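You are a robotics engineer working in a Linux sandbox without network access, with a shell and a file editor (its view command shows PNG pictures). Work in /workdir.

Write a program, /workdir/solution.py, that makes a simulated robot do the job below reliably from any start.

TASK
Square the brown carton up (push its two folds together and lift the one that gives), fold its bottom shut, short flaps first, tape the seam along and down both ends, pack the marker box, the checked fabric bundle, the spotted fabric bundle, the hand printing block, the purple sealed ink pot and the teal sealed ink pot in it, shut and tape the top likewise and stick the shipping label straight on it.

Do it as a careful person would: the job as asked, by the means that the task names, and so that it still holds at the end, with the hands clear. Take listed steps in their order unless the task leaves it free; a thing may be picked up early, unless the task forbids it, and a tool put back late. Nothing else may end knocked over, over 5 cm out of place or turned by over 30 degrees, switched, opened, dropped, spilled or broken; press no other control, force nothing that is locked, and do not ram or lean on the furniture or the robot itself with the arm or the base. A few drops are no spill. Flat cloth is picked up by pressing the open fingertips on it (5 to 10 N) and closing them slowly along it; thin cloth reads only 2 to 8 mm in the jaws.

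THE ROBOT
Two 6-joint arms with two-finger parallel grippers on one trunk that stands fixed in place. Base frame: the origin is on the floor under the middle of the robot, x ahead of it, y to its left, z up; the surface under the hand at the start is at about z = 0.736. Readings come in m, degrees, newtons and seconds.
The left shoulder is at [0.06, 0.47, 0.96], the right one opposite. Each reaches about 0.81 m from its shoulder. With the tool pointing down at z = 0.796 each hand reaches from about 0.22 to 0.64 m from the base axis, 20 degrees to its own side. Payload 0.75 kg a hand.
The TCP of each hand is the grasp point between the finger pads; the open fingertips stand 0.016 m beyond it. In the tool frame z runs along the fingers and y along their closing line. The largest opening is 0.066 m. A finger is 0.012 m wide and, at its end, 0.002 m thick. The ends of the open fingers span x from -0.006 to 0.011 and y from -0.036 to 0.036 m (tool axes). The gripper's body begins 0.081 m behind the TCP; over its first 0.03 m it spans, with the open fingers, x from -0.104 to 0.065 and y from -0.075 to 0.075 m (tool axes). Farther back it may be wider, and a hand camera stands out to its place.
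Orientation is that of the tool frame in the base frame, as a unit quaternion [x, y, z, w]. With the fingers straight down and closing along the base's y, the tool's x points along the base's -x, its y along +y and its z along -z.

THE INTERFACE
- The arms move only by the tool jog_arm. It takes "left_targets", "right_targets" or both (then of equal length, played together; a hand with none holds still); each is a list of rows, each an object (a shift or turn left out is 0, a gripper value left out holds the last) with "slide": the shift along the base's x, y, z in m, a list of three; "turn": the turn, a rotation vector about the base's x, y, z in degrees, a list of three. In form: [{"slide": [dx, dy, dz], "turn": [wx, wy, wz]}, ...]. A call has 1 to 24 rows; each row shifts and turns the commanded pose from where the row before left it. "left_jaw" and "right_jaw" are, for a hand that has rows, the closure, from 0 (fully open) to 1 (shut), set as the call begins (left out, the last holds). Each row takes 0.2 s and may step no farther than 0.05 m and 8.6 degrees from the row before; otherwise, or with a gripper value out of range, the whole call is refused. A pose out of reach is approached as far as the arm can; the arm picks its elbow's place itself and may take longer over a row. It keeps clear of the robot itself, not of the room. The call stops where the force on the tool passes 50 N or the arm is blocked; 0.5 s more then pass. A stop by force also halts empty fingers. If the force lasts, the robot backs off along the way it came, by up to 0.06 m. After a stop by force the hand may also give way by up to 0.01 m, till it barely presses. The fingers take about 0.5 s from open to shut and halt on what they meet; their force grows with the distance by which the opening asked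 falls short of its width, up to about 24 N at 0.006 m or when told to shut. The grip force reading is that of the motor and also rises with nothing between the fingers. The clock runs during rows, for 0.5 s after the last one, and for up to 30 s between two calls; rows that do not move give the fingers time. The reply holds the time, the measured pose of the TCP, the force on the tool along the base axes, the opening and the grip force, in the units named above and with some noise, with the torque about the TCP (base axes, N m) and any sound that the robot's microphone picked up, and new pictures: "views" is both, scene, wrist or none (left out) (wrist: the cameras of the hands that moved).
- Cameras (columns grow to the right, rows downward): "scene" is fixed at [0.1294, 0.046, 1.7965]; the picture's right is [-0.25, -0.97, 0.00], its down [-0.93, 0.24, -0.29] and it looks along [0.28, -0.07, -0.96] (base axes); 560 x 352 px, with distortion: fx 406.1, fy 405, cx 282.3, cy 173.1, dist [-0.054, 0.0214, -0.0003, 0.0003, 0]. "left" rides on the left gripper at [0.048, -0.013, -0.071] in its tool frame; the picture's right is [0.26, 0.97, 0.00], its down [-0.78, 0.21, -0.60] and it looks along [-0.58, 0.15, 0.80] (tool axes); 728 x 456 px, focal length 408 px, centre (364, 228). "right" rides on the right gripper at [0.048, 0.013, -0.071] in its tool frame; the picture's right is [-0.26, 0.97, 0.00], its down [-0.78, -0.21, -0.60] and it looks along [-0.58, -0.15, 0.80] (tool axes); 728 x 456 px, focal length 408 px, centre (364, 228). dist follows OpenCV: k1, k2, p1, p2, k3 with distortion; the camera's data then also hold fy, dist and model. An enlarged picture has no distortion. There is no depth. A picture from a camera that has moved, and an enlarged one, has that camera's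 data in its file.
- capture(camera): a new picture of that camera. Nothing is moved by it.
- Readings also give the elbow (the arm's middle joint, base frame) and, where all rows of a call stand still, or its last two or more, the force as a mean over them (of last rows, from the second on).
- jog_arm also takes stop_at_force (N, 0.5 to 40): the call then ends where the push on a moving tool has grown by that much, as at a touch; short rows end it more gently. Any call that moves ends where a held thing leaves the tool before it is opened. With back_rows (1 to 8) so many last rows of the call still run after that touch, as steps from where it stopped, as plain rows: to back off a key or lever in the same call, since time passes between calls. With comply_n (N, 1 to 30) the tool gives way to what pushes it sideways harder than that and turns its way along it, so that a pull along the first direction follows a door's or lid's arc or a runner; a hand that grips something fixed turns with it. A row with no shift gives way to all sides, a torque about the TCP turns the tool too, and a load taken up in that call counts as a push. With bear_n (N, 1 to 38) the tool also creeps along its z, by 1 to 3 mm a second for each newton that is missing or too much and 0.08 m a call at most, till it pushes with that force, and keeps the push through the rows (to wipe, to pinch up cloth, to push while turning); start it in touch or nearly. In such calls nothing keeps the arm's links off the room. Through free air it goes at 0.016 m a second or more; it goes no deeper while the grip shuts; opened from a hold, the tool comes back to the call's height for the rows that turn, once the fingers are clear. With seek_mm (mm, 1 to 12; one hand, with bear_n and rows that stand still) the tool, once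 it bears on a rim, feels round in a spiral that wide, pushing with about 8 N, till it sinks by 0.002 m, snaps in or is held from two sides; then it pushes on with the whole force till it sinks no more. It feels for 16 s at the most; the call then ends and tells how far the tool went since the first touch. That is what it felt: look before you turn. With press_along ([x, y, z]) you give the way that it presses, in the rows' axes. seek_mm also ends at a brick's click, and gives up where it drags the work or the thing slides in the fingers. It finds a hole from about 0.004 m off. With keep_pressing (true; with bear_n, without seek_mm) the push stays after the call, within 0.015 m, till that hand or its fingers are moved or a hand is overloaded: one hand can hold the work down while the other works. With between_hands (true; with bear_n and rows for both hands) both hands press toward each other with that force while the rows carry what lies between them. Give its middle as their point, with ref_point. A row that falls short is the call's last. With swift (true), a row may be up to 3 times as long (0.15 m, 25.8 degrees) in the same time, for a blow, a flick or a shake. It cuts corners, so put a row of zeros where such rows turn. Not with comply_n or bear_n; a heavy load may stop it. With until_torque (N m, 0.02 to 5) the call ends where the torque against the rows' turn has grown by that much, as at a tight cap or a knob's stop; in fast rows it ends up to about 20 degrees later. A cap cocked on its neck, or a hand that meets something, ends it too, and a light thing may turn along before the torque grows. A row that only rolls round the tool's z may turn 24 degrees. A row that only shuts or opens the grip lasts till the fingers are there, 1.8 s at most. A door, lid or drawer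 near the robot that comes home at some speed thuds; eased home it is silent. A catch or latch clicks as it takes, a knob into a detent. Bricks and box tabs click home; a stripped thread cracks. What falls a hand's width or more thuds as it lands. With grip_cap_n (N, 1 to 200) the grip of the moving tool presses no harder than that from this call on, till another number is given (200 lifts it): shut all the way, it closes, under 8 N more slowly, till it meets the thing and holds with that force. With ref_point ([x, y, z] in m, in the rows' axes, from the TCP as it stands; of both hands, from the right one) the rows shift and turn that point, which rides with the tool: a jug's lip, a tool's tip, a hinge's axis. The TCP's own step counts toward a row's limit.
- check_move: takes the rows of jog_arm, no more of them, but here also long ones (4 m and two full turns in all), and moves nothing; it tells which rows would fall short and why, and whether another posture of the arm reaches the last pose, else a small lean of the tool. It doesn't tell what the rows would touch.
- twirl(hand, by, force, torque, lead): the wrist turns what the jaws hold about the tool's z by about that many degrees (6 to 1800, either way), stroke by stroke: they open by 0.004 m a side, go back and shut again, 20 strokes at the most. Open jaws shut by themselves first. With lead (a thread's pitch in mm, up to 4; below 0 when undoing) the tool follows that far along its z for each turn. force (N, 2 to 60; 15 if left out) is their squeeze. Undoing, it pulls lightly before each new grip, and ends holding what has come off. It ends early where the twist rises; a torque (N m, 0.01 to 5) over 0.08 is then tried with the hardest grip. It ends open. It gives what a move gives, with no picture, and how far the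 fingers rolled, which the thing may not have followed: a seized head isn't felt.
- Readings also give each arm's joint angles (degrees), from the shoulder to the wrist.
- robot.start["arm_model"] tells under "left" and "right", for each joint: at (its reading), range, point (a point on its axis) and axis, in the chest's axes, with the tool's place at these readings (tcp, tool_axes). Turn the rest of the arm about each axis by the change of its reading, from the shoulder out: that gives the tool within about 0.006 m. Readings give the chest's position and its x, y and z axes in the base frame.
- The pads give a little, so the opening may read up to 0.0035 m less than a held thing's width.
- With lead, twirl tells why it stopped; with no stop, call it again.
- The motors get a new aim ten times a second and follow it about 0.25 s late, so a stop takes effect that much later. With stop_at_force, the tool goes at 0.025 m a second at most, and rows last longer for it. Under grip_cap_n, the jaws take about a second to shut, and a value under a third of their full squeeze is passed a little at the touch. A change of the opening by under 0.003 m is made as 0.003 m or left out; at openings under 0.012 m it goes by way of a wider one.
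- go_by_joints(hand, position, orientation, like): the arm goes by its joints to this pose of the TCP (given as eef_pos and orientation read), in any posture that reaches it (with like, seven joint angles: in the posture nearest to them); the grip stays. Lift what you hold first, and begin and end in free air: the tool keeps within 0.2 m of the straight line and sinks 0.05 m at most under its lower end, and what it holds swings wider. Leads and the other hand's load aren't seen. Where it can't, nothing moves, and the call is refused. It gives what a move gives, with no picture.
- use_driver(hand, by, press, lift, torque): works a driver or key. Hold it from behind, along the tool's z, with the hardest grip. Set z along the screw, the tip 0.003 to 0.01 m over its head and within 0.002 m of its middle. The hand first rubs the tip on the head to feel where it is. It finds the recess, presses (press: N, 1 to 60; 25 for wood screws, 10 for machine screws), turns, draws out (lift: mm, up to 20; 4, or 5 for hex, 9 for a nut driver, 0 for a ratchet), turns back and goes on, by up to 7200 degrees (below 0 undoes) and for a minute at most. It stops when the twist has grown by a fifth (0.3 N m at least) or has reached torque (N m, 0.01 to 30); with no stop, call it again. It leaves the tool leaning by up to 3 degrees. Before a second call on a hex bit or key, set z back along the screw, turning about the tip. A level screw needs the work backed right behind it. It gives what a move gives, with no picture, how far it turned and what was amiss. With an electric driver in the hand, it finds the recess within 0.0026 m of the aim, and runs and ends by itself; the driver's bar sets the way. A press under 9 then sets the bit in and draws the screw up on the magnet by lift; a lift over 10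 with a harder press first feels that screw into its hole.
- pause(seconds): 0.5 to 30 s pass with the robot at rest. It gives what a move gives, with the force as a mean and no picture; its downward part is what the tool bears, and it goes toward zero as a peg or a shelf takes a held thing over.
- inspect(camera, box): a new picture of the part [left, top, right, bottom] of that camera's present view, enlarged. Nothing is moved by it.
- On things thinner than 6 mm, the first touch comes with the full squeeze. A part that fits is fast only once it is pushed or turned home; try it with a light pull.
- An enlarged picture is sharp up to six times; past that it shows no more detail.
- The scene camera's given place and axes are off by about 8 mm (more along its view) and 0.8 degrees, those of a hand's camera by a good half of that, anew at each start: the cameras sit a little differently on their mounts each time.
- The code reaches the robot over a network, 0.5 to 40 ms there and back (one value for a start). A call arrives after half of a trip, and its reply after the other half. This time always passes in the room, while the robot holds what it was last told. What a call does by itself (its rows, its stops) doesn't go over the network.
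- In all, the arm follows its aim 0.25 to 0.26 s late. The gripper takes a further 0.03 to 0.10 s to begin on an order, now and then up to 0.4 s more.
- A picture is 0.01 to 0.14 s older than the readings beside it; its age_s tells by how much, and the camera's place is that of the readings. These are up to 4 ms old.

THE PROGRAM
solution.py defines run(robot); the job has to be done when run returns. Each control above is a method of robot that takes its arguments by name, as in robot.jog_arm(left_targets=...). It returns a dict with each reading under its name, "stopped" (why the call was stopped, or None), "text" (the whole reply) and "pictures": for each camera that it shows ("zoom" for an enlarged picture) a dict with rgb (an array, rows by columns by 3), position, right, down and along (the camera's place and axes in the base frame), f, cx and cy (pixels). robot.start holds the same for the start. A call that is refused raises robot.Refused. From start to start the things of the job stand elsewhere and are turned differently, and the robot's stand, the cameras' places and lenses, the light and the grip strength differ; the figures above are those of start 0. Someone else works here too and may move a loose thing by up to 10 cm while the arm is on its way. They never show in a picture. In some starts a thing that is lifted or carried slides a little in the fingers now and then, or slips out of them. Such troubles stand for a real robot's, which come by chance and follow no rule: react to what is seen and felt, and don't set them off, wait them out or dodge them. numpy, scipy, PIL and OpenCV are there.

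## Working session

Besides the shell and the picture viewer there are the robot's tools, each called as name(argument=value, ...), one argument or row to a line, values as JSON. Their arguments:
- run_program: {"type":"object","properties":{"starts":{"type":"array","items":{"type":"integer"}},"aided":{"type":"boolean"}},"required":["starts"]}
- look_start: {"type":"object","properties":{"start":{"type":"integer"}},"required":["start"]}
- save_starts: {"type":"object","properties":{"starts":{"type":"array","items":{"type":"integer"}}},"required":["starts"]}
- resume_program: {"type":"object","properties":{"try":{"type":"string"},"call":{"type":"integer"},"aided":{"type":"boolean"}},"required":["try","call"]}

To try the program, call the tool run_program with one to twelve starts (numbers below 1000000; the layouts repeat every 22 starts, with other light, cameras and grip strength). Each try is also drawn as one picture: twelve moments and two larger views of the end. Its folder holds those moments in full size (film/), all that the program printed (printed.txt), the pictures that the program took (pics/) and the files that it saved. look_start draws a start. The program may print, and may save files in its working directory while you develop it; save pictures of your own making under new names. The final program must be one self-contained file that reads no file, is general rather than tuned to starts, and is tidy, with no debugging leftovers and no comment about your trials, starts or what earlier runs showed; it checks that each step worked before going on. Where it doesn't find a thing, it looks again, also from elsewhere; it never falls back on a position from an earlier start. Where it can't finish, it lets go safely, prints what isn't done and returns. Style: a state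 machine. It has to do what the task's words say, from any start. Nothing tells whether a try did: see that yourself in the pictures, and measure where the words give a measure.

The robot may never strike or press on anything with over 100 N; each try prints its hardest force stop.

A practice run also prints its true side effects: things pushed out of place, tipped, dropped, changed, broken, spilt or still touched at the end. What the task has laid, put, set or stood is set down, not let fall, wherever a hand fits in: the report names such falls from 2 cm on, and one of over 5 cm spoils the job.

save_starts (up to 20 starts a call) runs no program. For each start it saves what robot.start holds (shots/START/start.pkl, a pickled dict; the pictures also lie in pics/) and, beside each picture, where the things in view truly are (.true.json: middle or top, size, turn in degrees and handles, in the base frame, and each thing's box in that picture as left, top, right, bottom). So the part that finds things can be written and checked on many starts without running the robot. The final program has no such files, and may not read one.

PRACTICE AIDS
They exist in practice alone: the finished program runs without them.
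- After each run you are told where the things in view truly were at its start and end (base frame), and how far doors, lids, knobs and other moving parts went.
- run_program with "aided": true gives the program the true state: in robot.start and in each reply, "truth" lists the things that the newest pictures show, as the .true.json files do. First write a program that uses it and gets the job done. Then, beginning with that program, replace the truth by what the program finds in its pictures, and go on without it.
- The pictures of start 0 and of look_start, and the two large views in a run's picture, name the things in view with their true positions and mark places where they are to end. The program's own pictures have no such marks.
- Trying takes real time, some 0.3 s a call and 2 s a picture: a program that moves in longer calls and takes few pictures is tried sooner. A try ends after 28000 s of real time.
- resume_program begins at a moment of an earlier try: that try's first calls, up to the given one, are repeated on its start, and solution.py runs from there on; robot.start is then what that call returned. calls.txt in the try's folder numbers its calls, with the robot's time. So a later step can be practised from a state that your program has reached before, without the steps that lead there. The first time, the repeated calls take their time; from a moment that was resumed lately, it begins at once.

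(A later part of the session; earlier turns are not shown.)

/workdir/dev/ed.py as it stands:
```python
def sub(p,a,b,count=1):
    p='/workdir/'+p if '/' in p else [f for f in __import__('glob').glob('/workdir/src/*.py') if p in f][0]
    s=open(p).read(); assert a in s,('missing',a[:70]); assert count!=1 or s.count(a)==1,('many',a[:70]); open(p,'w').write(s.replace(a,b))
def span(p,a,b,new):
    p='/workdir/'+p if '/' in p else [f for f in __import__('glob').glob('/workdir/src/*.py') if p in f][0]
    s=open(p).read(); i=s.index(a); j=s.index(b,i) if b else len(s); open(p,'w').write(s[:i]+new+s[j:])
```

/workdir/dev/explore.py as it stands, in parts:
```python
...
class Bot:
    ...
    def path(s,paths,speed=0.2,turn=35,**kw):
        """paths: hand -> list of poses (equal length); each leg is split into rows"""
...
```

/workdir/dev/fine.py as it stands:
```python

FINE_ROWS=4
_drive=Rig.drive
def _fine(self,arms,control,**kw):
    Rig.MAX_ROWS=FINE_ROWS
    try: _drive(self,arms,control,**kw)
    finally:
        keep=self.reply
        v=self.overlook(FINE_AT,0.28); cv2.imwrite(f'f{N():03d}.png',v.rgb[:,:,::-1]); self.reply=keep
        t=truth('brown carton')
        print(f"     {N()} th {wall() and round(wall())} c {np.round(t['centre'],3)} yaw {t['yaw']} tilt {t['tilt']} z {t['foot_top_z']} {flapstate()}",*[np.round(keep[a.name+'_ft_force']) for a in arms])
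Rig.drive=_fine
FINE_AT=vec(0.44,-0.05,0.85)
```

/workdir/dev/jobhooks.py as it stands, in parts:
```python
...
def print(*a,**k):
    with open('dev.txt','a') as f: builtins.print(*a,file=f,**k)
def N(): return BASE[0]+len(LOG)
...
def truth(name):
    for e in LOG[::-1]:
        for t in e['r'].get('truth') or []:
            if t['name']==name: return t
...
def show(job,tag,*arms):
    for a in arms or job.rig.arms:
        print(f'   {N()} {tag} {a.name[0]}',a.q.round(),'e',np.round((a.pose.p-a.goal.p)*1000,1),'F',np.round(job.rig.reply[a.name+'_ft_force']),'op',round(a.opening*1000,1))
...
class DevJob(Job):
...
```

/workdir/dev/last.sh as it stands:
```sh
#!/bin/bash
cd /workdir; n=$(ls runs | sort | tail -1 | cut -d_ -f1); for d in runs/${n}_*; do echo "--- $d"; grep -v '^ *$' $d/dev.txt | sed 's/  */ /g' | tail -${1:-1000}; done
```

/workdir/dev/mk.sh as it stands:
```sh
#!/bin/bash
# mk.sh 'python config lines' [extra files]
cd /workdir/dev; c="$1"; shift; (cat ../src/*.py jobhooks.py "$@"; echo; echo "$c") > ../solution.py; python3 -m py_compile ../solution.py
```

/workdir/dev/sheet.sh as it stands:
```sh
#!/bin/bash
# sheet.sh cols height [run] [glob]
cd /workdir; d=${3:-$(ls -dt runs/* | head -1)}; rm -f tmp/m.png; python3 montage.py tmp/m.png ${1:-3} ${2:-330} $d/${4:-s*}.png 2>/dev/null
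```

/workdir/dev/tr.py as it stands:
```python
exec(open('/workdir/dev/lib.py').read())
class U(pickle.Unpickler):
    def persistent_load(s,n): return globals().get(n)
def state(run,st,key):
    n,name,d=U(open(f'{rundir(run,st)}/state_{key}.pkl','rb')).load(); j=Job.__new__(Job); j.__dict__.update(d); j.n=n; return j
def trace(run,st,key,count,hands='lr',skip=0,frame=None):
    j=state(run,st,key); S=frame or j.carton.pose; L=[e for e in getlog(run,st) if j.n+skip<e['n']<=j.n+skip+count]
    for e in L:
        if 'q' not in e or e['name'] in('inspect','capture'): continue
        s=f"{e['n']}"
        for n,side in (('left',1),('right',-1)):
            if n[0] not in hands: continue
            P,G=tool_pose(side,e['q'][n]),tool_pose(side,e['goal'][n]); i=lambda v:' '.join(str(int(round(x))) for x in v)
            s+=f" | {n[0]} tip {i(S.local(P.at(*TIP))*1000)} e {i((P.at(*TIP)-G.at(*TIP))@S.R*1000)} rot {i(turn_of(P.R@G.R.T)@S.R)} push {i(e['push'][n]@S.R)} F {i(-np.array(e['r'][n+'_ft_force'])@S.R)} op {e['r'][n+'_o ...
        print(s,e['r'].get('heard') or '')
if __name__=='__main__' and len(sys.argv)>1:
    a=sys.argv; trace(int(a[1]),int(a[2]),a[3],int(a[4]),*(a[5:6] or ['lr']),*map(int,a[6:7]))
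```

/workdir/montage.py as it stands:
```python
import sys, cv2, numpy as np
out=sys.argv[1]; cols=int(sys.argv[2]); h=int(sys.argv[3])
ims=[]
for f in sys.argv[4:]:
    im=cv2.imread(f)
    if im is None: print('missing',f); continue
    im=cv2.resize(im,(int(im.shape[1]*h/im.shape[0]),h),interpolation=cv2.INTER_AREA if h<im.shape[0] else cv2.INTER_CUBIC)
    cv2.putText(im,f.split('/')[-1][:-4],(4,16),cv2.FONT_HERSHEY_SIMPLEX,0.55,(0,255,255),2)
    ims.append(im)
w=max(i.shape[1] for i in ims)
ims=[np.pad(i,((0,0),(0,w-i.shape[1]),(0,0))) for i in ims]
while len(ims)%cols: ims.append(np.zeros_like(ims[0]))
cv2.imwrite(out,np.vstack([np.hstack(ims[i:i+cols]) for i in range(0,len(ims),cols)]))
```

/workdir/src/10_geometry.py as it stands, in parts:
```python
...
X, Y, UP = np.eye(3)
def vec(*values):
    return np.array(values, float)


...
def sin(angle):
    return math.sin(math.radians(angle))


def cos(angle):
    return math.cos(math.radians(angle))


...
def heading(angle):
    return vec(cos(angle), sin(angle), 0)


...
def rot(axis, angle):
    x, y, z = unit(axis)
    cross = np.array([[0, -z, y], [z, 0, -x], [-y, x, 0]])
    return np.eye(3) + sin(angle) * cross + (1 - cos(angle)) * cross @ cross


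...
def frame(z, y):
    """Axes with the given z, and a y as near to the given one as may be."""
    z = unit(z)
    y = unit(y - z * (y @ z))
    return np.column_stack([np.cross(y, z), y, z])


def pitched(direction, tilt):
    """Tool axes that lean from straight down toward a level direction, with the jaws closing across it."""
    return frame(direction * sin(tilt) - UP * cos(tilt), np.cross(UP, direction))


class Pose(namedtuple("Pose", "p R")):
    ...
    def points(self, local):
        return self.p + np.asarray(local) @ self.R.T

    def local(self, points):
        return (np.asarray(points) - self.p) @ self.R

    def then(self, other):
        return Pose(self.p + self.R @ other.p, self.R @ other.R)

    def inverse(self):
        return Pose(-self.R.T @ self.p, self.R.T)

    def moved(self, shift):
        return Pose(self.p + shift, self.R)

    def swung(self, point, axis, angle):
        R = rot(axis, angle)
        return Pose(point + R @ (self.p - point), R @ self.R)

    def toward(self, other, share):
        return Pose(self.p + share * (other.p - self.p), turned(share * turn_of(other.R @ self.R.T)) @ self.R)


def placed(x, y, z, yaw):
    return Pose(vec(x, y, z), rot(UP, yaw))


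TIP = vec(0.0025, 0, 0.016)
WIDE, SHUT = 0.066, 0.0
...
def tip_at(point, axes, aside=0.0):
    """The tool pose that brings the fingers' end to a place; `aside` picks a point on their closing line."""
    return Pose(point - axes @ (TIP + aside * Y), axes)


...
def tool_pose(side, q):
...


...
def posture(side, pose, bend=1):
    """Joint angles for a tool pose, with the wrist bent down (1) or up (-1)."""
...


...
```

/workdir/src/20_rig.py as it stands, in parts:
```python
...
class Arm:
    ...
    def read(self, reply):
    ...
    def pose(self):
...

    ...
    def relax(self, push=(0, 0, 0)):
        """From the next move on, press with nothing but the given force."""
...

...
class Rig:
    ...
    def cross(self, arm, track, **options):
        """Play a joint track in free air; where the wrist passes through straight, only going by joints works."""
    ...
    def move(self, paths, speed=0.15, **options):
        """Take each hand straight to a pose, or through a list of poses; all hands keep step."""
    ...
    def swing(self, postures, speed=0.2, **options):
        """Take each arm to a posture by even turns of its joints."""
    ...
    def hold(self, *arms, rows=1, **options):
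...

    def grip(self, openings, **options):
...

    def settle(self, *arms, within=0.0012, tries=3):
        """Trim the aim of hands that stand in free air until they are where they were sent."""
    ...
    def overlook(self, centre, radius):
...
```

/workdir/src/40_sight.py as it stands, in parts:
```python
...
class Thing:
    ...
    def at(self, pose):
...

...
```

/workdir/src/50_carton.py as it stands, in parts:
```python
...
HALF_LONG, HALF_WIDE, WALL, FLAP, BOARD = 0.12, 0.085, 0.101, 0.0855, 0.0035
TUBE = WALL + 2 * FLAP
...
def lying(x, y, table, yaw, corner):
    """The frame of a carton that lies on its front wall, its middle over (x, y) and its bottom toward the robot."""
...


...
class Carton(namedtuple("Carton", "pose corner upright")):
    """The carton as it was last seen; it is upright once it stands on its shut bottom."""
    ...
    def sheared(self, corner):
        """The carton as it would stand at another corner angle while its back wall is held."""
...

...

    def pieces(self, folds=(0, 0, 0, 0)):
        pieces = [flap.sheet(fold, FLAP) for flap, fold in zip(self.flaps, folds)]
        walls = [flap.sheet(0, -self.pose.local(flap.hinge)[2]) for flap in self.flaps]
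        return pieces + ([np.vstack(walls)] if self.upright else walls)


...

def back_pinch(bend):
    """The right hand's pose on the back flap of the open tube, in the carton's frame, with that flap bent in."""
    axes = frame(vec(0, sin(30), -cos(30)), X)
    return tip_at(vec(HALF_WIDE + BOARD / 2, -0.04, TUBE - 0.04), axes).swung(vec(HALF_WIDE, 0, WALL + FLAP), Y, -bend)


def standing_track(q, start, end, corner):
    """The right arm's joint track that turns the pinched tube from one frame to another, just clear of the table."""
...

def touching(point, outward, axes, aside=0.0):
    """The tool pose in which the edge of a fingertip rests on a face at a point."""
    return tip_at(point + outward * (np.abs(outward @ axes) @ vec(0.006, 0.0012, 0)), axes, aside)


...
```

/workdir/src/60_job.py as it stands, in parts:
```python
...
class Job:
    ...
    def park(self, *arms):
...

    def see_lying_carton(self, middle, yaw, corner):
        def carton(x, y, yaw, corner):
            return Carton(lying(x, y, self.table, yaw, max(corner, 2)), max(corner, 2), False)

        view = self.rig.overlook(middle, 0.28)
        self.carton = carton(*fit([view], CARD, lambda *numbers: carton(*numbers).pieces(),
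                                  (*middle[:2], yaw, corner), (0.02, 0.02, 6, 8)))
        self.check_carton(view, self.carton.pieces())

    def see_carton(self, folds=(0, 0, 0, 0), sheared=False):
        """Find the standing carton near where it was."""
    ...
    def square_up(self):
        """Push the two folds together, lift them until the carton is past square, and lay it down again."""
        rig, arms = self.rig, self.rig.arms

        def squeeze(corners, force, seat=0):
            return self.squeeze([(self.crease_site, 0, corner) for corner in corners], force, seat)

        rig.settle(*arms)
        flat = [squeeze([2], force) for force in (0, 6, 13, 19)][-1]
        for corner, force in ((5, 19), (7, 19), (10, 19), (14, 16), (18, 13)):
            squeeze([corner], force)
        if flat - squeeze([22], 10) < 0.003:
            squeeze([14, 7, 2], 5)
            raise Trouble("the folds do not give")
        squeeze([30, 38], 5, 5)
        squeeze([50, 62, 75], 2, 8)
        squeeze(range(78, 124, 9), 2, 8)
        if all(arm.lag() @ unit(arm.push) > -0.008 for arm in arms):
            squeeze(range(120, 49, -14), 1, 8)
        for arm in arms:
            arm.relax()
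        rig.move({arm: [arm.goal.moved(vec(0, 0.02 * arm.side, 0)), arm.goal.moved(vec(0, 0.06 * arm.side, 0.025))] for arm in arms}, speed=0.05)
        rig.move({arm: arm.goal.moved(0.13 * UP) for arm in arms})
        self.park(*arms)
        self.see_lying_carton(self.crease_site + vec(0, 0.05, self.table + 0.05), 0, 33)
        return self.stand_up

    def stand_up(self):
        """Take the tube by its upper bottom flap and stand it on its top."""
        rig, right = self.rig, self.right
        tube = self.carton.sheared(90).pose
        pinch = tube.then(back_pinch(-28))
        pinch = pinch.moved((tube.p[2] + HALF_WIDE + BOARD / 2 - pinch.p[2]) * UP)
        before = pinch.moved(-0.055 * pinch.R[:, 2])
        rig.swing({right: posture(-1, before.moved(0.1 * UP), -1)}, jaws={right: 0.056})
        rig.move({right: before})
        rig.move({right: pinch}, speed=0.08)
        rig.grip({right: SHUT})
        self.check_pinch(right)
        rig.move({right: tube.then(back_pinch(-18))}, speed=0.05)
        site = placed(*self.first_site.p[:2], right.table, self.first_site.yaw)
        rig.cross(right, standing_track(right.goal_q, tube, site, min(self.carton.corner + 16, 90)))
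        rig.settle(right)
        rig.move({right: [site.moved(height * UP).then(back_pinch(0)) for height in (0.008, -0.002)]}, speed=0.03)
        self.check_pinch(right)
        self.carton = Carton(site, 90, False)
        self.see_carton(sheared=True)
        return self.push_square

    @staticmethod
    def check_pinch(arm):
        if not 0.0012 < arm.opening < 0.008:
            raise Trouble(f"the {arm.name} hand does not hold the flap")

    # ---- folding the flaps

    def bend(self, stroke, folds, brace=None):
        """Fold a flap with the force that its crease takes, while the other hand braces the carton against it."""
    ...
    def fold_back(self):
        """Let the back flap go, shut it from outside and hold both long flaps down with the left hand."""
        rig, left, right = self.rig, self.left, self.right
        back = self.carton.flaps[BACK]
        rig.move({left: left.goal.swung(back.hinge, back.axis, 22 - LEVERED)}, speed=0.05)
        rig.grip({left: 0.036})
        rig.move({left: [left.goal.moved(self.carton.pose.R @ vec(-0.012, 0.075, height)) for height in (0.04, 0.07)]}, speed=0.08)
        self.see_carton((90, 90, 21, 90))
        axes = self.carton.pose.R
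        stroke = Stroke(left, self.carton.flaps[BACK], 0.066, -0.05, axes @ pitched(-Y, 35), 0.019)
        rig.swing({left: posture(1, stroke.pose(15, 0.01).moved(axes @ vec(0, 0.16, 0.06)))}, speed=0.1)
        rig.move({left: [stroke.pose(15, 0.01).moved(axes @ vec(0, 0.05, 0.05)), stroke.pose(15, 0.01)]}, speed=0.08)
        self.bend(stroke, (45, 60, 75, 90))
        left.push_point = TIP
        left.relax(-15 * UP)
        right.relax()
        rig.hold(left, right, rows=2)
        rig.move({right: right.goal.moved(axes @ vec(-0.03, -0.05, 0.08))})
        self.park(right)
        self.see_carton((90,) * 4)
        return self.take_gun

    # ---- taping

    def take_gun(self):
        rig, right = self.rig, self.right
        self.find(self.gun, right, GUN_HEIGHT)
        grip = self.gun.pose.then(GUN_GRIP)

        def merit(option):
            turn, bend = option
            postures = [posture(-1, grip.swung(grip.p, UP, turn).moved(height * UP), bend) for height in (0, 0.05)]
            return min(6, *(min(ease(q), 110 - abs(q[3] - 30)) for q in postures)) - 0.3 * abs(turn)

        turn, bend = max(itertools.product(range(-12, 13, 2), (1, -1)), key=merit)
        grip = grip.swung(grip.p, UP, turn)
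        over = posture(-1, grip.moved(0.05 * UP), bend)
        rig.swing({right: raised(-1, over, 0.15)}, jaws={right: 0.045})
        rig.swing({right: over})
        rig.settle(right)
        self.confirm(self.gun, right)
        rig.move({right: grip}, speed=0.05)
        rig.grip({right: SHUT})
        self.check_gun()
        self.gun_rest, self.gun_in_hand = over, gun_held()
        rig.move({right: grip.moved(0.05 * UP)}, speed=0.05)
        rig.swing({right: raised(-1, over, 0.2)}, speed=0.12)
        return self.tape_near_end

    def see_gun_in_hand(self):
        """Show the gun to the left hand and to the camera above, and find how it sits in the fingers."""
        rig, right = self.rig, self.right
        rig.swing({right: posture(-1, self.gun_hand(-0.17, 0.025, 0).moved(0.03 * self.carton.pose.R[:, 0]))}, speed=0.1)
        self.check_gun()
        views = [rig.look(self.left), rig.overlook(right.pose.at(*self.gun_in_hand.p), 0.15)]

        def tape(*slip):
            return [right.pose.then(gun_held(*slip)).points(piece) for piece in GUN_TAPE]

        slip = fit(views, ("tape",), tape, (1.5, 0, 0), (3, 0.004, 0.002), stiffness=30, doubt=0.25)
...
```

```bash
cd /workdir; cat dev/lib.py dev/lay.py; tail -5 runs/081_start1/calls.txt; cat runs/081_start1/dev.txt | tail; ls runs/081_start1 | head -30
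```

```text
import glob as _g
exec(''.join(open(f).read() for f in sorted(_g.glob('/workdir/src/*.py'))))
import json,pickle,glob,os,sys,time
np.set_printoptions(precision=4,suppress=True,linewidth=200)
def rundir(n,start=None): return glob.glob(f'/workdir/runs/{int(n):03d}_start{"*" if start is None else start}')[0]
def getlog(n,start=None): return pickle.load(open(rundir(n,start)+'/log.pkl','rb'))
def out(im,name='m'): cv2.imwrite(f'/workdir/tmp/{name}.png',np.ascontiguousarray(im[:,:,::-1]))
def loadpic(f):
    f=f[:-4] if f.endswith('.png') else f
    p=json.load(open(f+'.json'))
    p={k:(np.array(v) if isinstance(v,list) else v) for k,v in p.items()}
    p['rgb']=cv2.imread(f+'.png')[:,:,::-1].copy()
    return p
def tile(ims,cols):
    h=max(i.shape[0] for i in ims);w=max(i.shape[1] for i in ims)
    ims=[np.pad(i,((0,h-i.shape[0]),(0,w-i.shape[1]),(0,0))) for i in ims]
    while len(ims)%cols: ims.append(np.zeros_like(ims[0]))
    return np.vstack([np.hstack(ims[i:i+cols]) for i in range(0,len(ims),cols)])
def getview(n,start,call):
    V=pickle.load(open(rundir(n,start)+'/views.pkl','rb')); d=V[call if call>=0 else sorted(V)[call]]
    return View(dict(d['pic'],rgb=cv2.imdecode(d['png'],1)),Pose(*d['pose']),d['tint'])
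COL=dict(table=(0,90,0),grey=(90,90,90),card=(200,140,60),tape=(255,200,0),red=(255,0,0),blue=(0,0,255),teal=(0,200,200),purple=(160,0,255),pink=(255,120,200),green=(0,255,0),lilac=(200,180,255),white=(255,255,255))
def classes(v):
    im=np.zeros_like(v.rgb)
    for k,c in COL.items(): im[v.colours[k]]=c
    return im
def drawn(v,pieces,col=(0,255,255),im=None):
    im=v.rgb.copy() if im is None else im
    cv2.drawContours(im,cv2.findContours(outline(v,pieces),1,2)[0],-1,col,1); return im
import json
def layout(n):
    out={}
    for cam in ('scene','left','right'):
        t=json.load(open(f'/workdir/shots/{n}/pics/000_{cam}.true.json'))
        for x in (t if isinstance(t,list) else t['things']):
            if x['name']=='sealed ink pot':
                out.setdefault('pots',{})[tuple(x['centre'])]=x
            else: out[x['name']]=x
    return out
264 372.9 s jog_arm
265 374.1 s go_by_joints
266 376.9 s jog_arm
267 376.9 s inspect
268 377.1 s inspect
5 7 7 0 5 
       lb90 bb90 fb90 rb90
== 243 tape_far_end t=334 k=0.72
5 7 0 
cut True
       lb90 bb90 fb90 rb90
== 254 put_gun_back t=351 k=0.72
      card 0.97 table 0.018   267  seen [ 0.42  -0.054] 53 th 90/None err [ 1. -0. -1.] -0.4 t90 
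       
end 268
calls.txt
dev.txt
film
film.png
log.pkl
pics
printed.txt
s200_take_gun.png
s215_tape_near_end.png
s243_tape_seam.png
s254_tape_far_end.png
s268_put_gun_back.png
solution.py
state_end.pkl
state_put_gun_back.pkl
state_take_gun.pkl
state_tape_far_end.pkl
state_tape_near_end.pkl
state_tape_seam.pkl
views.pkl
```

View /workdir/start0/pics/000_scene.png

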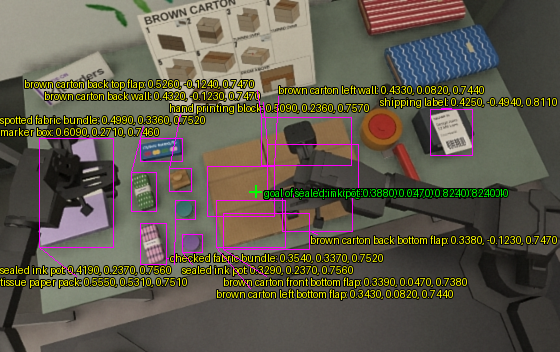

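```bash
cd /workdir; cp -r src src_081; cat > tmp/e.py <<'EOF'
exec(open('/workdir/dev/ed.py').read())
span('50_','def back_pinch','def touching','''def standing_track(q, carton, end):
    """The right arm's joint track that turns the pinched carton to another frame, just clear of the table."""
    start, square = carton.sheared(90).pose, Carton(placed(0, 0, 0, 0), 90, carton.upright)
    corners = np.vstack(square.sheared(min(carton.corner + 16, 90)).pieces())
    middle, final, track = corners.mean(0), posture(-1, end.moved(0.012 * UP).then(square.back_pinch(-7))), []
    for done in np.linspace(0, 1, 37)[1:]:
        even = q + (final - q) * done
        held = square.back_pinch(np.interp(done, [0, 0.3, 1], [-18, -4, -7])).inverse()
        wanted = start.at(*middle) * (1 - done) + end.at(*middle) * done
        wanted[2] = end.p[2] + np.interp(done, [0, 0.2, 0.5, 1], [0, 0, 0.018, 0.012])

        def miss(arm_joints):
            tube = tool_pose(-1, np.r_[arm_joints, even[3:]]).then(held)
            return np.r_[tube.at(*middle)[:2], tube.points(corners)[:, 2].min()] - wanted

        track.append(np.r_[optimize.least_squares(miss, even[:3]).x, even[3:]])
    return track


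''')
sub('50_','''    def pieces(self, folds''','''    def back_pinch(self, bend):
        """The right hand's pose on the back flap with its camera upward, and with that flap bent in."""
        hand = tip_at(vec(HALF_WIDE + BOARD / 2, -0.04, self.rim + FLAP - 0.04), frame(vec(0, sin(30), -cos(30)), X))
        return self.pose.then(hand.swung(vec(HALF_WIDE, 0, self.rim), Y, -bend))

    def pieces(self, folds''')
sub('60_','return Carton(lying(x, y, self.table, yaw, max(corner, 2)), max(corner, 2), False)','return Carton(lying(x, y, self.table, yaw, max(corner, 2)), max(corner, 2), self.carton.upright)')
sub('60_','''    def see_lying_carton(self, middle, yaw, corner):
        def carton(x, y, yaw, corner):''','''    def see_lying_carton(self, middle, *corner):
        def carton(x, y, yaw, corner=90):''')
sub('60_','''(*middle[:2], yaw, corner), (0.02, 0.02, 6, 8)))''','''(*middle[:2], 0, *corner), (0.02, 0.02, 6, 8)[:3 + len(corner)]))''')
sub('60_','self.table + 0.05), 0, 33)','self.table + 0.05), 33)')
span('60_','    def stand_up','    @staticmethod','''    def stand_up(self):
        """Take the lying carton by the upper flap of its near end and stand it on its far end."""
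        rig, right = self.rig, self.right
        square = self.carton.sheared(90)
        pinch = square.back_pinch(-28)
        pinch = pinch.moved((square.back_pinch(0).p[2] - pinch.p[2]) * UP)
        before = pinch.moved(-0.055 * pinch.R[:, 2])
        rig.swing({right: posture(-1, before.moved(0.1 * UP), -1)}, jaws={right: 0.056})
        rig.move({right: before})
        rig.move({right: pinch}, speed=0.08)
        rig.grip({right: SHUT})
        self.check_pinch(right)
        rig.move({right: square.back_pinch(-18)}, speed=0.05)
        site = placed(*self.first_site.p[:2], right.table, self.first_site.yaw)
        rig.cross(right, standing_track(right.goal_q, self.carton, site))
        rig.settle(right)
        self.carton = square._replace(pose=site)
        rig.move({right: [self.carton.back_pinch(0).moved(height * UP) for height in (0.008, -0.002)]}, speed=0.03)
        self.check_pinch(right)
        self.see_carton(sheared=not self.carton.upright)
        return None if self.carton.upright else self.push_square

''')
sub('60_','''        self.see_carton((90,) * 4)
        return None
''','''        self.see_carton((90,) * 4)
        return self.lay_over

    # ---- packing

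    def lay_over(self):
        """Lift the carton between two fingertips near its front, so that it swings onto its back, and lay it down."""
        rig, arms = self.rig, self.rig.arms
        ahead, height = 0.068, 0.118
        start = self.carton.pose.then(placed(-ahead, 0, height, 0))
        end = placed(0.45, self.first_site.p[1], self.table + HALF_WIDE + BOARD + ahead, 0)

        def hands(*pivots, gap=0.0):
            return {arm: [pivot.then(touching(arm.side * (HALF_LONG + BOARD + gap) * Y, arm.side * Y,
                                              pitched(heading(-90 * arm.side - 0.4 * pivot.yaw), 60)))
                          for pivot in pivots] for arm in arms}

        def carry(pivot, speed):
            for arm in arms:
                arm.push_point, arm.push = TIP, -6 * arm.side * pivot.R[:, 1]
            rig.move(hands(pivot), speed=speed)

        rig.swing({arm: posture(arm.side, path[0]) for arm, path in hands(start.moved(0.12 * UP), gap=0.025).items()},
                  jaws=dict.fromkeys(arms, SHUT))
        rig.move(hands(start, gap=0.012), speed=0.1)
        rig.settle(*arms)
        rig.move(hands(start), speed=0.02)
        carry(start, 0.02)
        high = self.table + 0.212
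        lifted = [pose.moved((high - pose.p[2]) * UP) for pose in (start, end)]
        for done in np.linspace(0, 1, 6):
            carry(lifted[0].toward(lifted[1], done), 0.04)
        carry(end, 0.03)
        for arm in arms:
            arm.relax()
        rig.move(hands(end, gap=0.02), speed=0.03)
        rig.move(hands(end.moved(0.08 * UP), gap=0.04))
        self.park(*arms)
        self.carton = self.carton._replace(upright=True)
        self.see_lying_carton(end.at(TUBE / 2 - height, 0, -ahead))
        return self.stand_up
''')
EOF
python3 tmp/e.py; dev/mk.sh "SNAPS='all'; RESUME=('081_start1','end','lay_over'); FINE_ROWS=6" fine.py
```

```text
(no output)
```

resume_program(
  try="081_start1",
  call=268,
  aided=true,
)

```text
start 1: the program ran to its end; ended at 393 s after 21 calls; force stops 0; side effects: none; picture: runs/082_start1/film.png
truly, at the start (base frame, m): brown carton middle [0.454, 0.067, 0.736], turned -85.0 degrees; marker box middle [0.611, 0.305, 0.744], turned -89.0 degrees; brown carton inside top [0.41, 0.064, 0.822], turned -85.0 degrees; checked fabric bundle middle [0.352, 0.35, 0.75], turned -80.0 degrees; spotted fabric bundle middle [0.496, 0.361, 0.75], turned -80.0 degrees; hand printing block middle [0.514, 0.263, 0.755], turned -77.0 degrees; sealed ink pot middle [0.335, 0.248, 0.754], turned -65.0 degrees; sealed ink pot middle [0.424, 0.255, 0.754], turned -65.0 degrees; shipping label middle [0.492, -0.471, 0.809], turned -85.0 degrees; brown carton back bottom flap middle [0.374, -0.11, 0.745], turned to 0.0 degrees (shut 90.0, open 0.0); brown carton back wall middle [0.468, -0.102, 0.745], turned to 178.0 degrees (shut 90.0, open 0.0); brown carton front bottom flap middle [0.361, 0.06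, 0.736], turned to 0.0 degrees (shut 90.0, open 0.0); brown carton left bottom flap middle [0.362, 0.095, 0.743], turned to 0.0 degrees (shut 90.0, open 0.0); brown carton left wall middle [0.452, 0.102, 0.743], turned to 2.0 degrees (shut 90.0, open 0.0); brown carton back top flap middle [0.561, -0.095, 0.745], turned to 0.0 degrees (shut 90.0, open 0.0); tissue paper pack middle [0.536, 0.56, 0.749], turned -83.0 degrees
truly, at the end (base frame, m): brown carton middle [0.361, -0.119, 0.87], turned -36.0 degrees; marker box middle [0.611, 0.305, 0.744], turned -89.0 degrees; brown carton inside top [0.412, -0.049, 0.915], turned -36.0 degrees; checked fabric bundle middle [0.352, 0.35, 0.75], turned -80.0 degrees; spotted fabric bundle middle [0.496, 0.361, 0.75], turned -80.0 degrees; hand printing block middle [0.514, 0.263, 0.755], turned -77.0 degrees; sealed ink pot middle [0.335, 0.248, 0.754], turned -65.0 degrees; sealed ink pot middle [0.424, 0.255, 0.754], turned -65.0 degrees; shipping label middle [0.492, -0.471, 0.809], turned -85.0 degrees; brown carton left bottom flap middle [0.351, -0.006, 0.917], turned to 90.0 degrees (shut 90.0, open 0.0); brown carton right bottom flap middle [0.479, -0.097, 0.917], turned to 90.0 degrees (shut 90.0, open 0.0); brown carton left wall middle [0.317, 0.021, 0.87], turned to 87.7 degrees (shut 90.0, open 0.0); brown carton right wall middle [0.513, -0.124, 0.87], turned to 87.7 degrees (shut 90.0, open 0.0); brown carton front bottom flap middle [0.386, -0.085, 0.921], turned to 90.2 degrees (shut 90.0, open 0.0); brown carton back bottom flap middle [0.443, -0.018, 0.921], turned to 90.2 degrees (shut 90.0, open 0.0); brown carton back wall middle [0.469, 0.017, 0.87], turned to 92.3 degrees (shut 90.0, open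 0.0)
truly, parts that move: brown carton back bottom flap turns from 90 (shut) to 0 (open) degrees: 0 at the start, 0 to 90.3 on the way, 90.2 at the end; brown carton back wall turns from 90 (shut) to 0 (open) degrees: 178 at the start, 92.3 to 178 on the way, 92.3 at the end; brown carton front bottom flap turns from 90 (shut) to 0 (open) degrees: 0 at the start, 0 to 90.3 on the way, 90.2 at the end; brown carton left bottom flap turns from 90 (shut) to 0 (open) degrees: 0 at the start, 0 to 90 on the way, 90 at the end; brown carton left wall turns from 90 (shut) to 0 (open) degrees: 2 at the start, 2 to 87.7 on the way, 87.7 at the end; brown carton back top flap turns from 90 (shut) to 0 (open) degrees: 0 at the start, 0 to 0 on the way, 0 at the end; brown carton right bottom flap turns from 90 (shut) to 0 (open) degrees: 90 at the start, 90 to 90 on the way, 90 at the end; brown carton right wall turns from 90 (shut) to 0 (open) degrees: 87.8 at the start, 87.7 to 87.8 on the way, 87.7 at the end
```

```bash
cd /workdir; dev/last.sh | cut -c1-170; python3 dev/tr.py 82 1 lay_over 30 | cut -c1-200
```

```text
--- runs/082_start1
== 268 lay_over t=377 k=0.72
 270 th 88 c [ 0.365 -0.122 0.87 ] yaw -36.0 tilt 90 z [0.82, 0.921] rb90 fb90 bb90 [-5. 4. -0.] [-13. -0. -5.]
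 272 th 88 c [ 0.365 -0.122 0.87 ] yaw -36.0 tilt 90 z [0.82, 0.921] lb90 rb90 fb90 bb90 [-1. -1. 3.] [-17. -4. -1.]
 274 th 88 c [ 0.365 -0.122 0.87 ] yaw -36.0 tilt 90 z [0.82, 0.921] lb90 rb90 fb90 bb90 [ 1. -1. 4.] [2. 0. 4.]
 276 th 88 c [ 0.365 -0.122 0.87 ] yaw -36.0 tilt 90 z [0.82, 0.921] lb90 rb90 fb90 [-2. 4. 4.] [3. 1. 3.]
 278 th 88 c [ 0.365 -0.122 0.87 ] yaw -36.0 tilt 90 z [0.82, 0.921] lb90 rb90 fb90 [-2. 8. 4.] [-16. -4. 3.]
 280 th 88 c [ 0.365 -0.122 0.87 ] yaw -36.0 tilt 90 z [0.82, 0.921] lb90 rb90 fb90 [-0. 1. -8.]
 282 th 88 c [ 0.366 -0.123 0.87 ] yaw -36.0 tilt 90 z [0.82, 0.921] lb90 rb90 fb90 [-5. 9. 3.] [20. 4. -6.]
 284 th 88 c [ 0.365 -0.123 0.87 ] yaw -36.0 tilt 90 z [0.82, 0.921] lb90 rb90 fb90 [-8. 10. 3.] [23. 0. -6.]
 286 th 88 c [ 0.365 -0.124 0.87 ] yaw -36.0 tilt 90 z [0.82, 0.921] lb90 rb90 fb90 bb90 [-6. 2. -8.] [ 6. -3. -7.]
 288 th 88 c [ 0.361 -0.119 0.87 ] yaw -36.0 tilt 90 z [0.82, 0.921] lb90 rb90 fb90 bb90 [-0. -2. -6.] [ 3. 0. -7.]
lay_over: the left hand cannot reach [0.3 0. 0.95]
 lb90 rb90 fb90 bb90
end 289
269 | l tip 303 160 329 e 371 8 91 rot 2 -18 53 push 0 0 0 F 0 -7 0 op 0.0 | r tip -202 -190 310 e -134 -39 72 rot -8 32 -29 push 0 0 0 F 8 -10 5 op 0.0 
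271 | l tip -66 154 240 e 2 2 2 rot 0 0 0 push 0 0 0 F 1 0 -3 op 0.0 | r tip -69 -152 239 e -1 0 1 rot 0 0 0 push 0 0 0 F 13 -11 1 op 0.0 
273 | l tip -67 148 198 e 1 9 80 rot 0 0 0 push 0 0 0 F 0 1 -4 op 0.0 | r tip -69 -149 195 e -1 -10 77 rot 0 0 0 push 0 0 0 F -1 2 -4 op 0.0 
275 | l tip -67 139 119 e 1 0 1 rot 0 0 0 push 0 0 0 F -2 -4 -4 op 0.0 | r tip -67 -139 120 e 1 0 2 rot 0 0 0 push 0 0 0 F -2 2 -3 op 0.0 
277 | l tip -66 139 116 e 2 0 -2 rot 0 0 0 push 0 0 0 F -5 -7 -4 op 0.0 | r tip -69 -138 118 e -1 1 0 rot 0 0 0 push 0 0 0 F 13 -11 -3 op 0.0 
279 | l tip -68 139 117 e 0 0 -1 rot 0 0 0 push 0 0 0 F -1 -1 8 op 0.0 | r tip -69 -138 118 e -1 1 0 rot 0 0 0 push 0 0 0 F 13 -10 -4 op 0.0 
281 | l tip -71 128 118 e -3 1 0 rot 0 0 0 push 0 0 0 F -4 -10 -3 op 0.0 | r tip -68 -127 116 e 0 0 -2 rot 0 0 0 push 0 0 0 F -15 13 6 op 0.0 
283 | l tip -70 128 117 e -2 1 -1 rot 0 0 0 push 0 -6 0 F -3 -12 -3 op 0.0 | r tip -70 -125 116 e -2 2 -2 rot 0 0 0 push 0 6 0 F -14 18 6 op 0.0 
285 | l tip -70 127 167 e -2 1 -45 rot 0 0 0 push 0 -6 0 F 1 -6 8 op 0.0 | r tip -69 -126 164 e -1 1 -48 rot 0 0 0 push 0 6 0 F -1 7 7 op 0.0 
287 | l tip -62 121 216 e 6 -6 4 rot -1 0 1 push 0 -6 0 F 2 1 6 op 0.0 | r tip -63 -105 213 e 5 22 1 rot 1 0 2 push 0 6 0 F -2 2 7 op 0.0 
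```

```bash
cd /workdir; cat > dev/x.py <<'EOF'

def xp(self):
    rig, arms = self.rig, self.rig.arms
    start = self.carton.pose.then(placed(-0.06, 0, 0.11, 0))
    def hands(pivot, gap=0.0, off=0, pitch=60):
        return {arm: pivot.then(touching(arm.side * (HALF_LONG + BOARD + gap) * Y, arm.side * Y, pitched(heading(-90 * arm.side - off), pitch))) for arm in arms}
    def carry(pivot, speed, F, **k):
        for arm in arms: arm.push_point, arm.push = TIP, -F * arm.side * pivot.R[:, 1]
        rig.move(hands(pivot,**k), speed=speed)
    def st(tag):
        rig.overlook(self.carton.middle,0.24); t=truth('brown carton')
        print(N(),tag,t['centre'],t['tilt'],t['foot_top_z'],[ (self.carton.pose.local(a.pose.at(*TIP))*1000).round() for a in arms])
    rig.swing({arm: posture(arm.side, p) for arm, p in hands(start.moved(0.12 * UP), gap=0.025,off=20).items()}, jaws=dict.fromkeys(arms, SHUT))
    for F,off,pitch in ((12,20,60),(8,0,60),(8,0,82)):
        for a in arms: a.relax()
        rig.move(hands(start, gap=0.012,off=off,pitch=pitch), speed=0.1); rig.settle(*arms)
        rig.move(hands(start,off=off,pitch=pitch), speed=0.02); carry(start,0.02,F,off=off,pitch=pitch); st((F,off,pitch)); show(self,'')
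        for h in (0.01,0.025): carry(start.moved(h*UP),0.02,F,off=off,pitch=pitch); st(h)
        rig.hold(*arms,rows=10); st('wait')
        carry(start,0.02,F,off=off,pitch=pitch)
        for a in arms: a.relax()
        rig.move(hands(start, gap=0.012,off=off,pitch=pitch), speed=0.05)
DevJob.xp=xp
EOF
dev/mk.sh "RESUME=('081_start1','end','xp')" x.py
```

```text
(no output)
```

resume_program(
  try="081_start1",
  call=268,
  aided=true,
)

```text
start 1: the program ran to its end; ended at 397 s after 18 calls; force stops 0; side effects: none; picture: runs/083_start1/film.png
truly, at the start (base frame, m): brown carton middle [0.454, 0.067, 0.736], turned -85.0 degrees; marker box middle [0.611, 0.305, 0.744], turned -89.0 degrees; brown carton inside top [0.41, 0.064, 0.822], turned -85.0 degrees; checked fabric bundle middle [0.352, 0.35, 0.75], turned -80.0 degrees; spotted fabric bundle middle [0.496, 0.361, 0.75], turned -80.0 degrees; hand printing block middle [0.514, 0.263, 0.755], turned -77.0 degrees; sealed ink pot middle [0.335, 0.248, 0.754], turned -65.0 degrees; sealed ink pot middle [0.424, 0.255, 0.754], turned -65.0 degrees; shipping label middle [0.492, -0.471, 0.809], turned -85.0 degrees; brown carton back bottom flap middle [0.374, -0.11, 0.745], turned to 0.0 degrees (shut 90.0, open 0.0); brown carton back wall middle [0.468, -0.102, 0.745], turned to 178.0 degrees (shut 90.0, open 0.0); brown carton front bottom flap middle [0.361, 0.06, 0.736], turned to 0.0 degrees (shut 90.0, open 0.0); brown carton left bottom flap middle [0.362, 0.095, 0.743], turned to 0.0 degrees (shut 90.0, open 0.0); brown carton left wall middle [0.452, 0.102, 0.743], turned to 2.0 degrees (shut 90.0, open 0.0); brown carton back top flap middle [0.561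, -0.095, 0.745], turned to 0.0 degrees (shut 90.0, open 0.0); tissue paper pack middle [0.536, 0.56, 0.749], turned -83.0 degrees
truly, at the end (base frame, m): brown carton middle [0.364, -0.123, 0.87], turned -36.0 degrees; marker box middle [0.611, 0.305, 0.744], turned -89.0 degrees; brown carton inside top [0.415, -0.054, 0.915], turned -36.0 degrees; checked fabric bundle middle [0.352, 0.35, 0.75], turned -80.0 degrees; spotted fabric bundle middle [0.496, 0.361, 0.75], turned -80.0 degrees; hand printing block middle [0.514, 0.263, 0.755], turned -77.0 degrees; sealed ink pot middle [0.335, 0.248, 0.754], turned -65.0 degrees; sealed ink pot middle [0.424, 0.255, 0.754], turned -65.0 degrees; shipping label middle [0.492, -0.471, 0.809], turned -85.0 degrees; brown carton left wall middle [0.32, 0.017, 0.87], turned to 87.7 degrees (shut 90.0, open 0.0); brown carton right wall middle [0.516, -0.128, 0.87], turned to 87.7 degrees (shut 90.0, open 0.0); brown carton left top flap middle [0.319, 0.017, 0.78], turned to -1.0 degrees (shut 90.0, open 0.0); brown carton right top flap middle [0.515, -0.127, 0.78], turned to 1.2 degrees (shut 90.0, open 0.0); brown carton left bottom flap middle [0.354, -0.01, 0.917], turned to 89.9 degrees (shut 90.0, open 0.0); brown carton right bottom flap middle [0.482, -0.101, 0.917], turned to 89.9 degrees (shut 90.0, open 0.0); red tape gun middle [0.518, -0.312, 0.763], turned 14.0 degrees
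truly, parts that move: brown carton back bottom flap turns from 90 (shut) to 0 (open) degrees: 0 at the start, 0 to 90.3 on the way, 90.3 at the end; brown carton back wall turns from 90 (shut) to 0 (open) degrees: 178 at the start, 92.3 to 178 on the way, 92.3 at the end; brown carton front bottom flap turns from 90 (shut) to 0 (open) degrees: 0 at the start, 0 to 90.2 on the way, 90.2 at the end; brown carton left bottom flap turns from 90 (shut) to 0 (open) degrees: 0 at the start, 0 to 90 on the way, 89.9 at the end; brown carton left wall turns from 90 (shut) to 0 (open) degrees: 2 at the start, 2 to 87.7 on the way, 87.7 at the end; brown carton back top flap turns from 90 (shut) to 0 (open) degrees: 0 at the start, 0 to 0 on the way, 0 at the end; brown carton right bottom flap turns from 90 (shut) to 0 (open) degrees: 90 at the start, 89.9 to 90 on the way, 89.9 at the end; brown carton right wall turns from 90 (shut) to 0 (open) degrees: 87.7 at the start, 87.7 to 87.7 on the way, 87.7 at the end
```

```bash
cd /workdir; dev/last.sh | cut -c1-170
```

```text
--- runs/083_start1
== 268 xp t=377 k=0.72
277 (12, 20, 60) [0.365, -0.123, 0.87] 90 [0.82, 0.921] [array([-60., 127., 109.]), array([ -61., -125., 110.])]
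 277 l [ 70. 27. 119. -156. 28. 165.] e [-0.5 0.6 -1.3] F [-11. 9. 4.] op 0.0
 277 r [ 15. 53. 65. 56. 90. -123.] e [-1.7 0.6 0.3] F [27. -3. -7.] op 0.0
279 0.01 [0.366, -0.123, 0.87] 90 [0.82, 0.921] [array([-60., 127., 118.]), array([ -62., -125., 121.])]
281 0.025 [0.365, -0.123, 0.871] 90 [0.82, 0.921] [array([-59., 128., 132.]), array([ -62., -125., 136.])]
283 wait [0.365, -0.123, 0.871] 90 [0.82, 0.921] [array([-59., 128., 132.]), array([ -62., -125., 136.])]
xp: the right hand cannot reach [ 0.5 -0.19 0.85]
 lb90 rb90 fb90
end 286
```

```bash
cd /workdir; cat > dev/x.py <<'EOF'

def xp(self):
    rig, arms = self.rig, self.rig.arms; L,R=arms
    start = self.carton.pose.then(placed(-0.04, 0, 0.115, 0))
    def hands(pivot, gap, axes, aside, dz):
        return {R: pivot.then(touching(-(HALF_LONG + BOARD + gap) * Y+dz*UP, -Y, pitched(heading(65), 60))),
                L: pivot.then(touching((HALF_LONG + BOARD+0.002 + gap) * Y+dz*UP, Y, axes, aside))}
    def carry(pivot, F, *k):
        for arm in arms: arm.push_point, arm.push = TIP, -F * arm.side * pivot.R[:, 1]
        rig.move(hands(pivot,0,*k), speed=0.02)
    def st(tag):
        v=rig.overlook(self.carton.middle,0.24); t=truth('brown carton'); cv2.imwrite(f's{N():03d}.png',v.rgb[:,:,::-1])
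        print(N(),tag,t['centre'],t['tilt'],t['foot_top_z'],[ (self.carton.pose.local(a.pose.at(*TIP))*1000).round() for a in arms])
    rig.swing({arm: posture(arm.side, p,-arm.side) for arm, p in hands(start.moved(0.12 * UP), 0.025,pitched(-Y,60),0,0).items()}, jaws=dict.fromkeys(arms, SHUT))
    for tag,op,k in (('shut60',0,(pitched(-Y,60),0,0)),('shut88',0,(pitched(-Y,88),0,0)),('open60',WIDE,(pitched(-Y,60),0,0)),('pad',WIDE,(pitched(-Y,68)@rot(UP,90),0.033,0.025))):
      try:
        for a in arms: a.relax()
        rig.move(hands(start, 0.014,*k), speed=0.1,jaws={L:op}); rig.settle(*arms)
        rig.move(hands(start,0,*k), speed=0.02); carry(start,8,*k); st(tag)
        for h in (0.02,): carry(start.moved(h*UP),8,*k); st(h)
        carry(start,8,*k)
        for a in arms: a.relax()
        rig.move(hands(start, 0.03,*k), speed=0.05)
      except Trouble as e: print(tag,e)
DevJob.xp=xp
EOF
dev/mk.sh "RESUME=('081_start1','end','xp')" x.py; python3 - <<'EOF'
exec(open('/workdir/dev/lib.py').read())
print(pitched(-Y,68)@rot(UP,90))
EOF
```

```text
[[ 1.      0.      0.    ]
 [ 0.     -0.3746 -0.9272]
 [-0.      0.9272 -0.3746]]
```

resume_program(
  try="081_start1",
  call=268,
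  aided=true,
)

```text
start 1: the program ran to its end; ended at 410 s after 27 calls; force stops 0; side effects: none; picture: runs/084_start1/film.png
truly, at the start (base frame, m): brown carton middle [0.454, 0.067, 0.736], turned -85.0 degrees; marker box middle [0.611, 0.305, 0.744], turned -89.0 degrees; brown carton inside top [0.41, 0.064, 0.822], turned -85.0 degrees; checked fabric bundle middle [0.352, 0.35, 0.75], turned -80.0 degrees; spotted fabric bundle middle [0.496, 0.361, 0.75], turned -80.0 degrees; hand printing block middle [0.514, 0.263, 0.755], turned -77.0 degrees; sealed ink pot middle [0.335, 0.248, 0.754], turned -65.0 degrees; sealed ink pot middle [0.424, 0.255, 0.754], turned -65.0 degrees; shipping label middle [0.492, -0.471, 0.809], turned -85.0 degrees; brown carton back bottom flap middle [0.374, -0.11, 0.745], turned to 0.0 degrees (shut 90.0, open 0.0); brown carton back wall middle [0.468, -0.102, 0.745], turned to 178.0 degrees (shut 90.0, open 0.0); brown carton front bottom flap middle [0.361, 0.06, 0.736], turned to 0.0 degrees (shut 90.0, open 0.0); brown carton left bottom flap middle [0.362, 0.095, 0.743], turned to 0.0 degrees (shut 90.0, open 0.0); brown carton left wall middle [0.452, 0.102, 0.743], turned to 2.0 degrees (shut 90.0, open 0.0); brown carton back top flap middle [0.561, -0.095, 0.745], turned to 0.0 degrees (shut 90.0, open 0.0); tissue paper pack middle [0.536, 0.56, 0.749], turned -83.0 degrees
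truly, at the end (base frame, m): brown carton middle [0.361, -0.125, 0.87], turned -35.0 degrees; marker box middle [0.611, 0.305, 0.744], turned -89.0 degrees; brown carton inside top [0.41, -0.054, 0.915], turned -35.0 degrees; checked fabric bundle middle [0.352, 0.35, 0.75], turned -80.0 degrees; spotted fabric bundle middle [0.496, 0.361, 0.75], turned -80.0 degrees; hand printing block middle [0.514, 0.263, 0.755], turned -77.0 degrees; sealed ink pot middle [0.335, 0.248, 0.754], turned -65.0 degrees; sealed ink pot middle [0.424, 0.255, 0.754], turned -65.0 degrees; shipping label middle [0.492, -0.471, 0.809], turned -85.0 degrees; brown carton left wall middle [0.313, 0.014, 0.87], turned to 87.7 degrees (shut 90.0, open 0.0); brown carton right wall middle [0.513, -0.126, 0.87], turned to 87.7 degrees (shut 90.0, open 0.0); brown carton right bottom flap middle [0.478, -0.1, 0.917], turned to 89.9 degrees (shut 90.0, open 0.0); brown carton left bottom flap middle [0.348, -0.012, 0.917], turned to 89.9 degrees (shut 90.0, open 0.0); brown carton right top flap middle [0.512, -0.125, 0.78], turned to 1.2 degrees (shut 90.0, open 0.0); brown carton front bottom flap middle [0.385, -0.09, 0.921], turned to 90.2 degrees (shut 90.0, open 0.0); red tape gun middle [0.518, -0.312, 0.763], turned 14.0 degrees
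truly, parts that move: brown carton back bottom flap turns from 90 (shut) to 0 (open) degrees: 0 at the start, 0 to 90.3 on the way, 90.2 at the end; brown carton back wall turns from 90 (shut) to 0 (open) degrees: 178 at the start, 92.3 to 178 on the way, 92.3 at the end; brown carton front bottom flap turns from 90 (shut) to 0 (open) degrees: 0 at the start, 0 to 90.2 on the way, 90.2 at the end; brown carton left bottom flap turns from 90 (shut) to 0 (open) degrees: 0 at the start, 0 to 90 on the way, 89.9 at the end; brown carton left wall turns from 90 (shut) to 0 (open) degrees: 2 at the start, 2 to 87.7 on the way, 87.7 at the end; brown carton back top flap turns from 90 (shut) to 0 (open) degrees: 0 at the start, 0 to 0 on the way, 0 at the end; brown carton right bottom flap turns from 90 (shut) to 0 (open) degrees: 90 at the start, 89.9 to 90 on the way, 89.9 at the end; brown carton right wall turns from 90 (shut) to 0 (open) degrees: 87.7 at the start, 87.7 to 87.7 on the way, 87.7 at the end
```

```bash
cd /workdir; dev/last.sh | cut -c1-170; dev/sheet.sh 4 250
```

```text
--- runs/084_start1
== 268 xp t=377 k=0.72
278 shut60 [0.365, -0.123, 0.87] 90 [0.82, 0.921] [array([-42., 127., 116.]), array([ -41., -125., 115.])]
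280 0.02 [0.365, -0.123, 0.87] 90 [0.82, 0.921] [array([-42., 127., 136.]), array([ -41., -125., 137.])]
283 NOTE left hand out of reach, approached as far as the arm can: row 3 (row 3: the arm would meet the robot's body; short by 0.003 m and 4.0 degrees)
shut88 a pose was out of reach
289 open60 [0.362, -0.125, 0.87] 90 [0.82, 0.921] [array([-40., 129., 113.]), array([ -39., -124., 115.])]
291 0.02 [0.363, -0.126, 0.87] 90 [0.82, 0.921] [array([-40., 128., 134.]), array([ -40., -125., 134.])]
294 NOTE left hand out of reach, approached as far as the arm can: row 10 (row 10: the arm would meet the robot's body; short by 0.001 m and 4.0 degrees)
pad a pose was out of reach
 rb90 lb90 fb90
end 295
```

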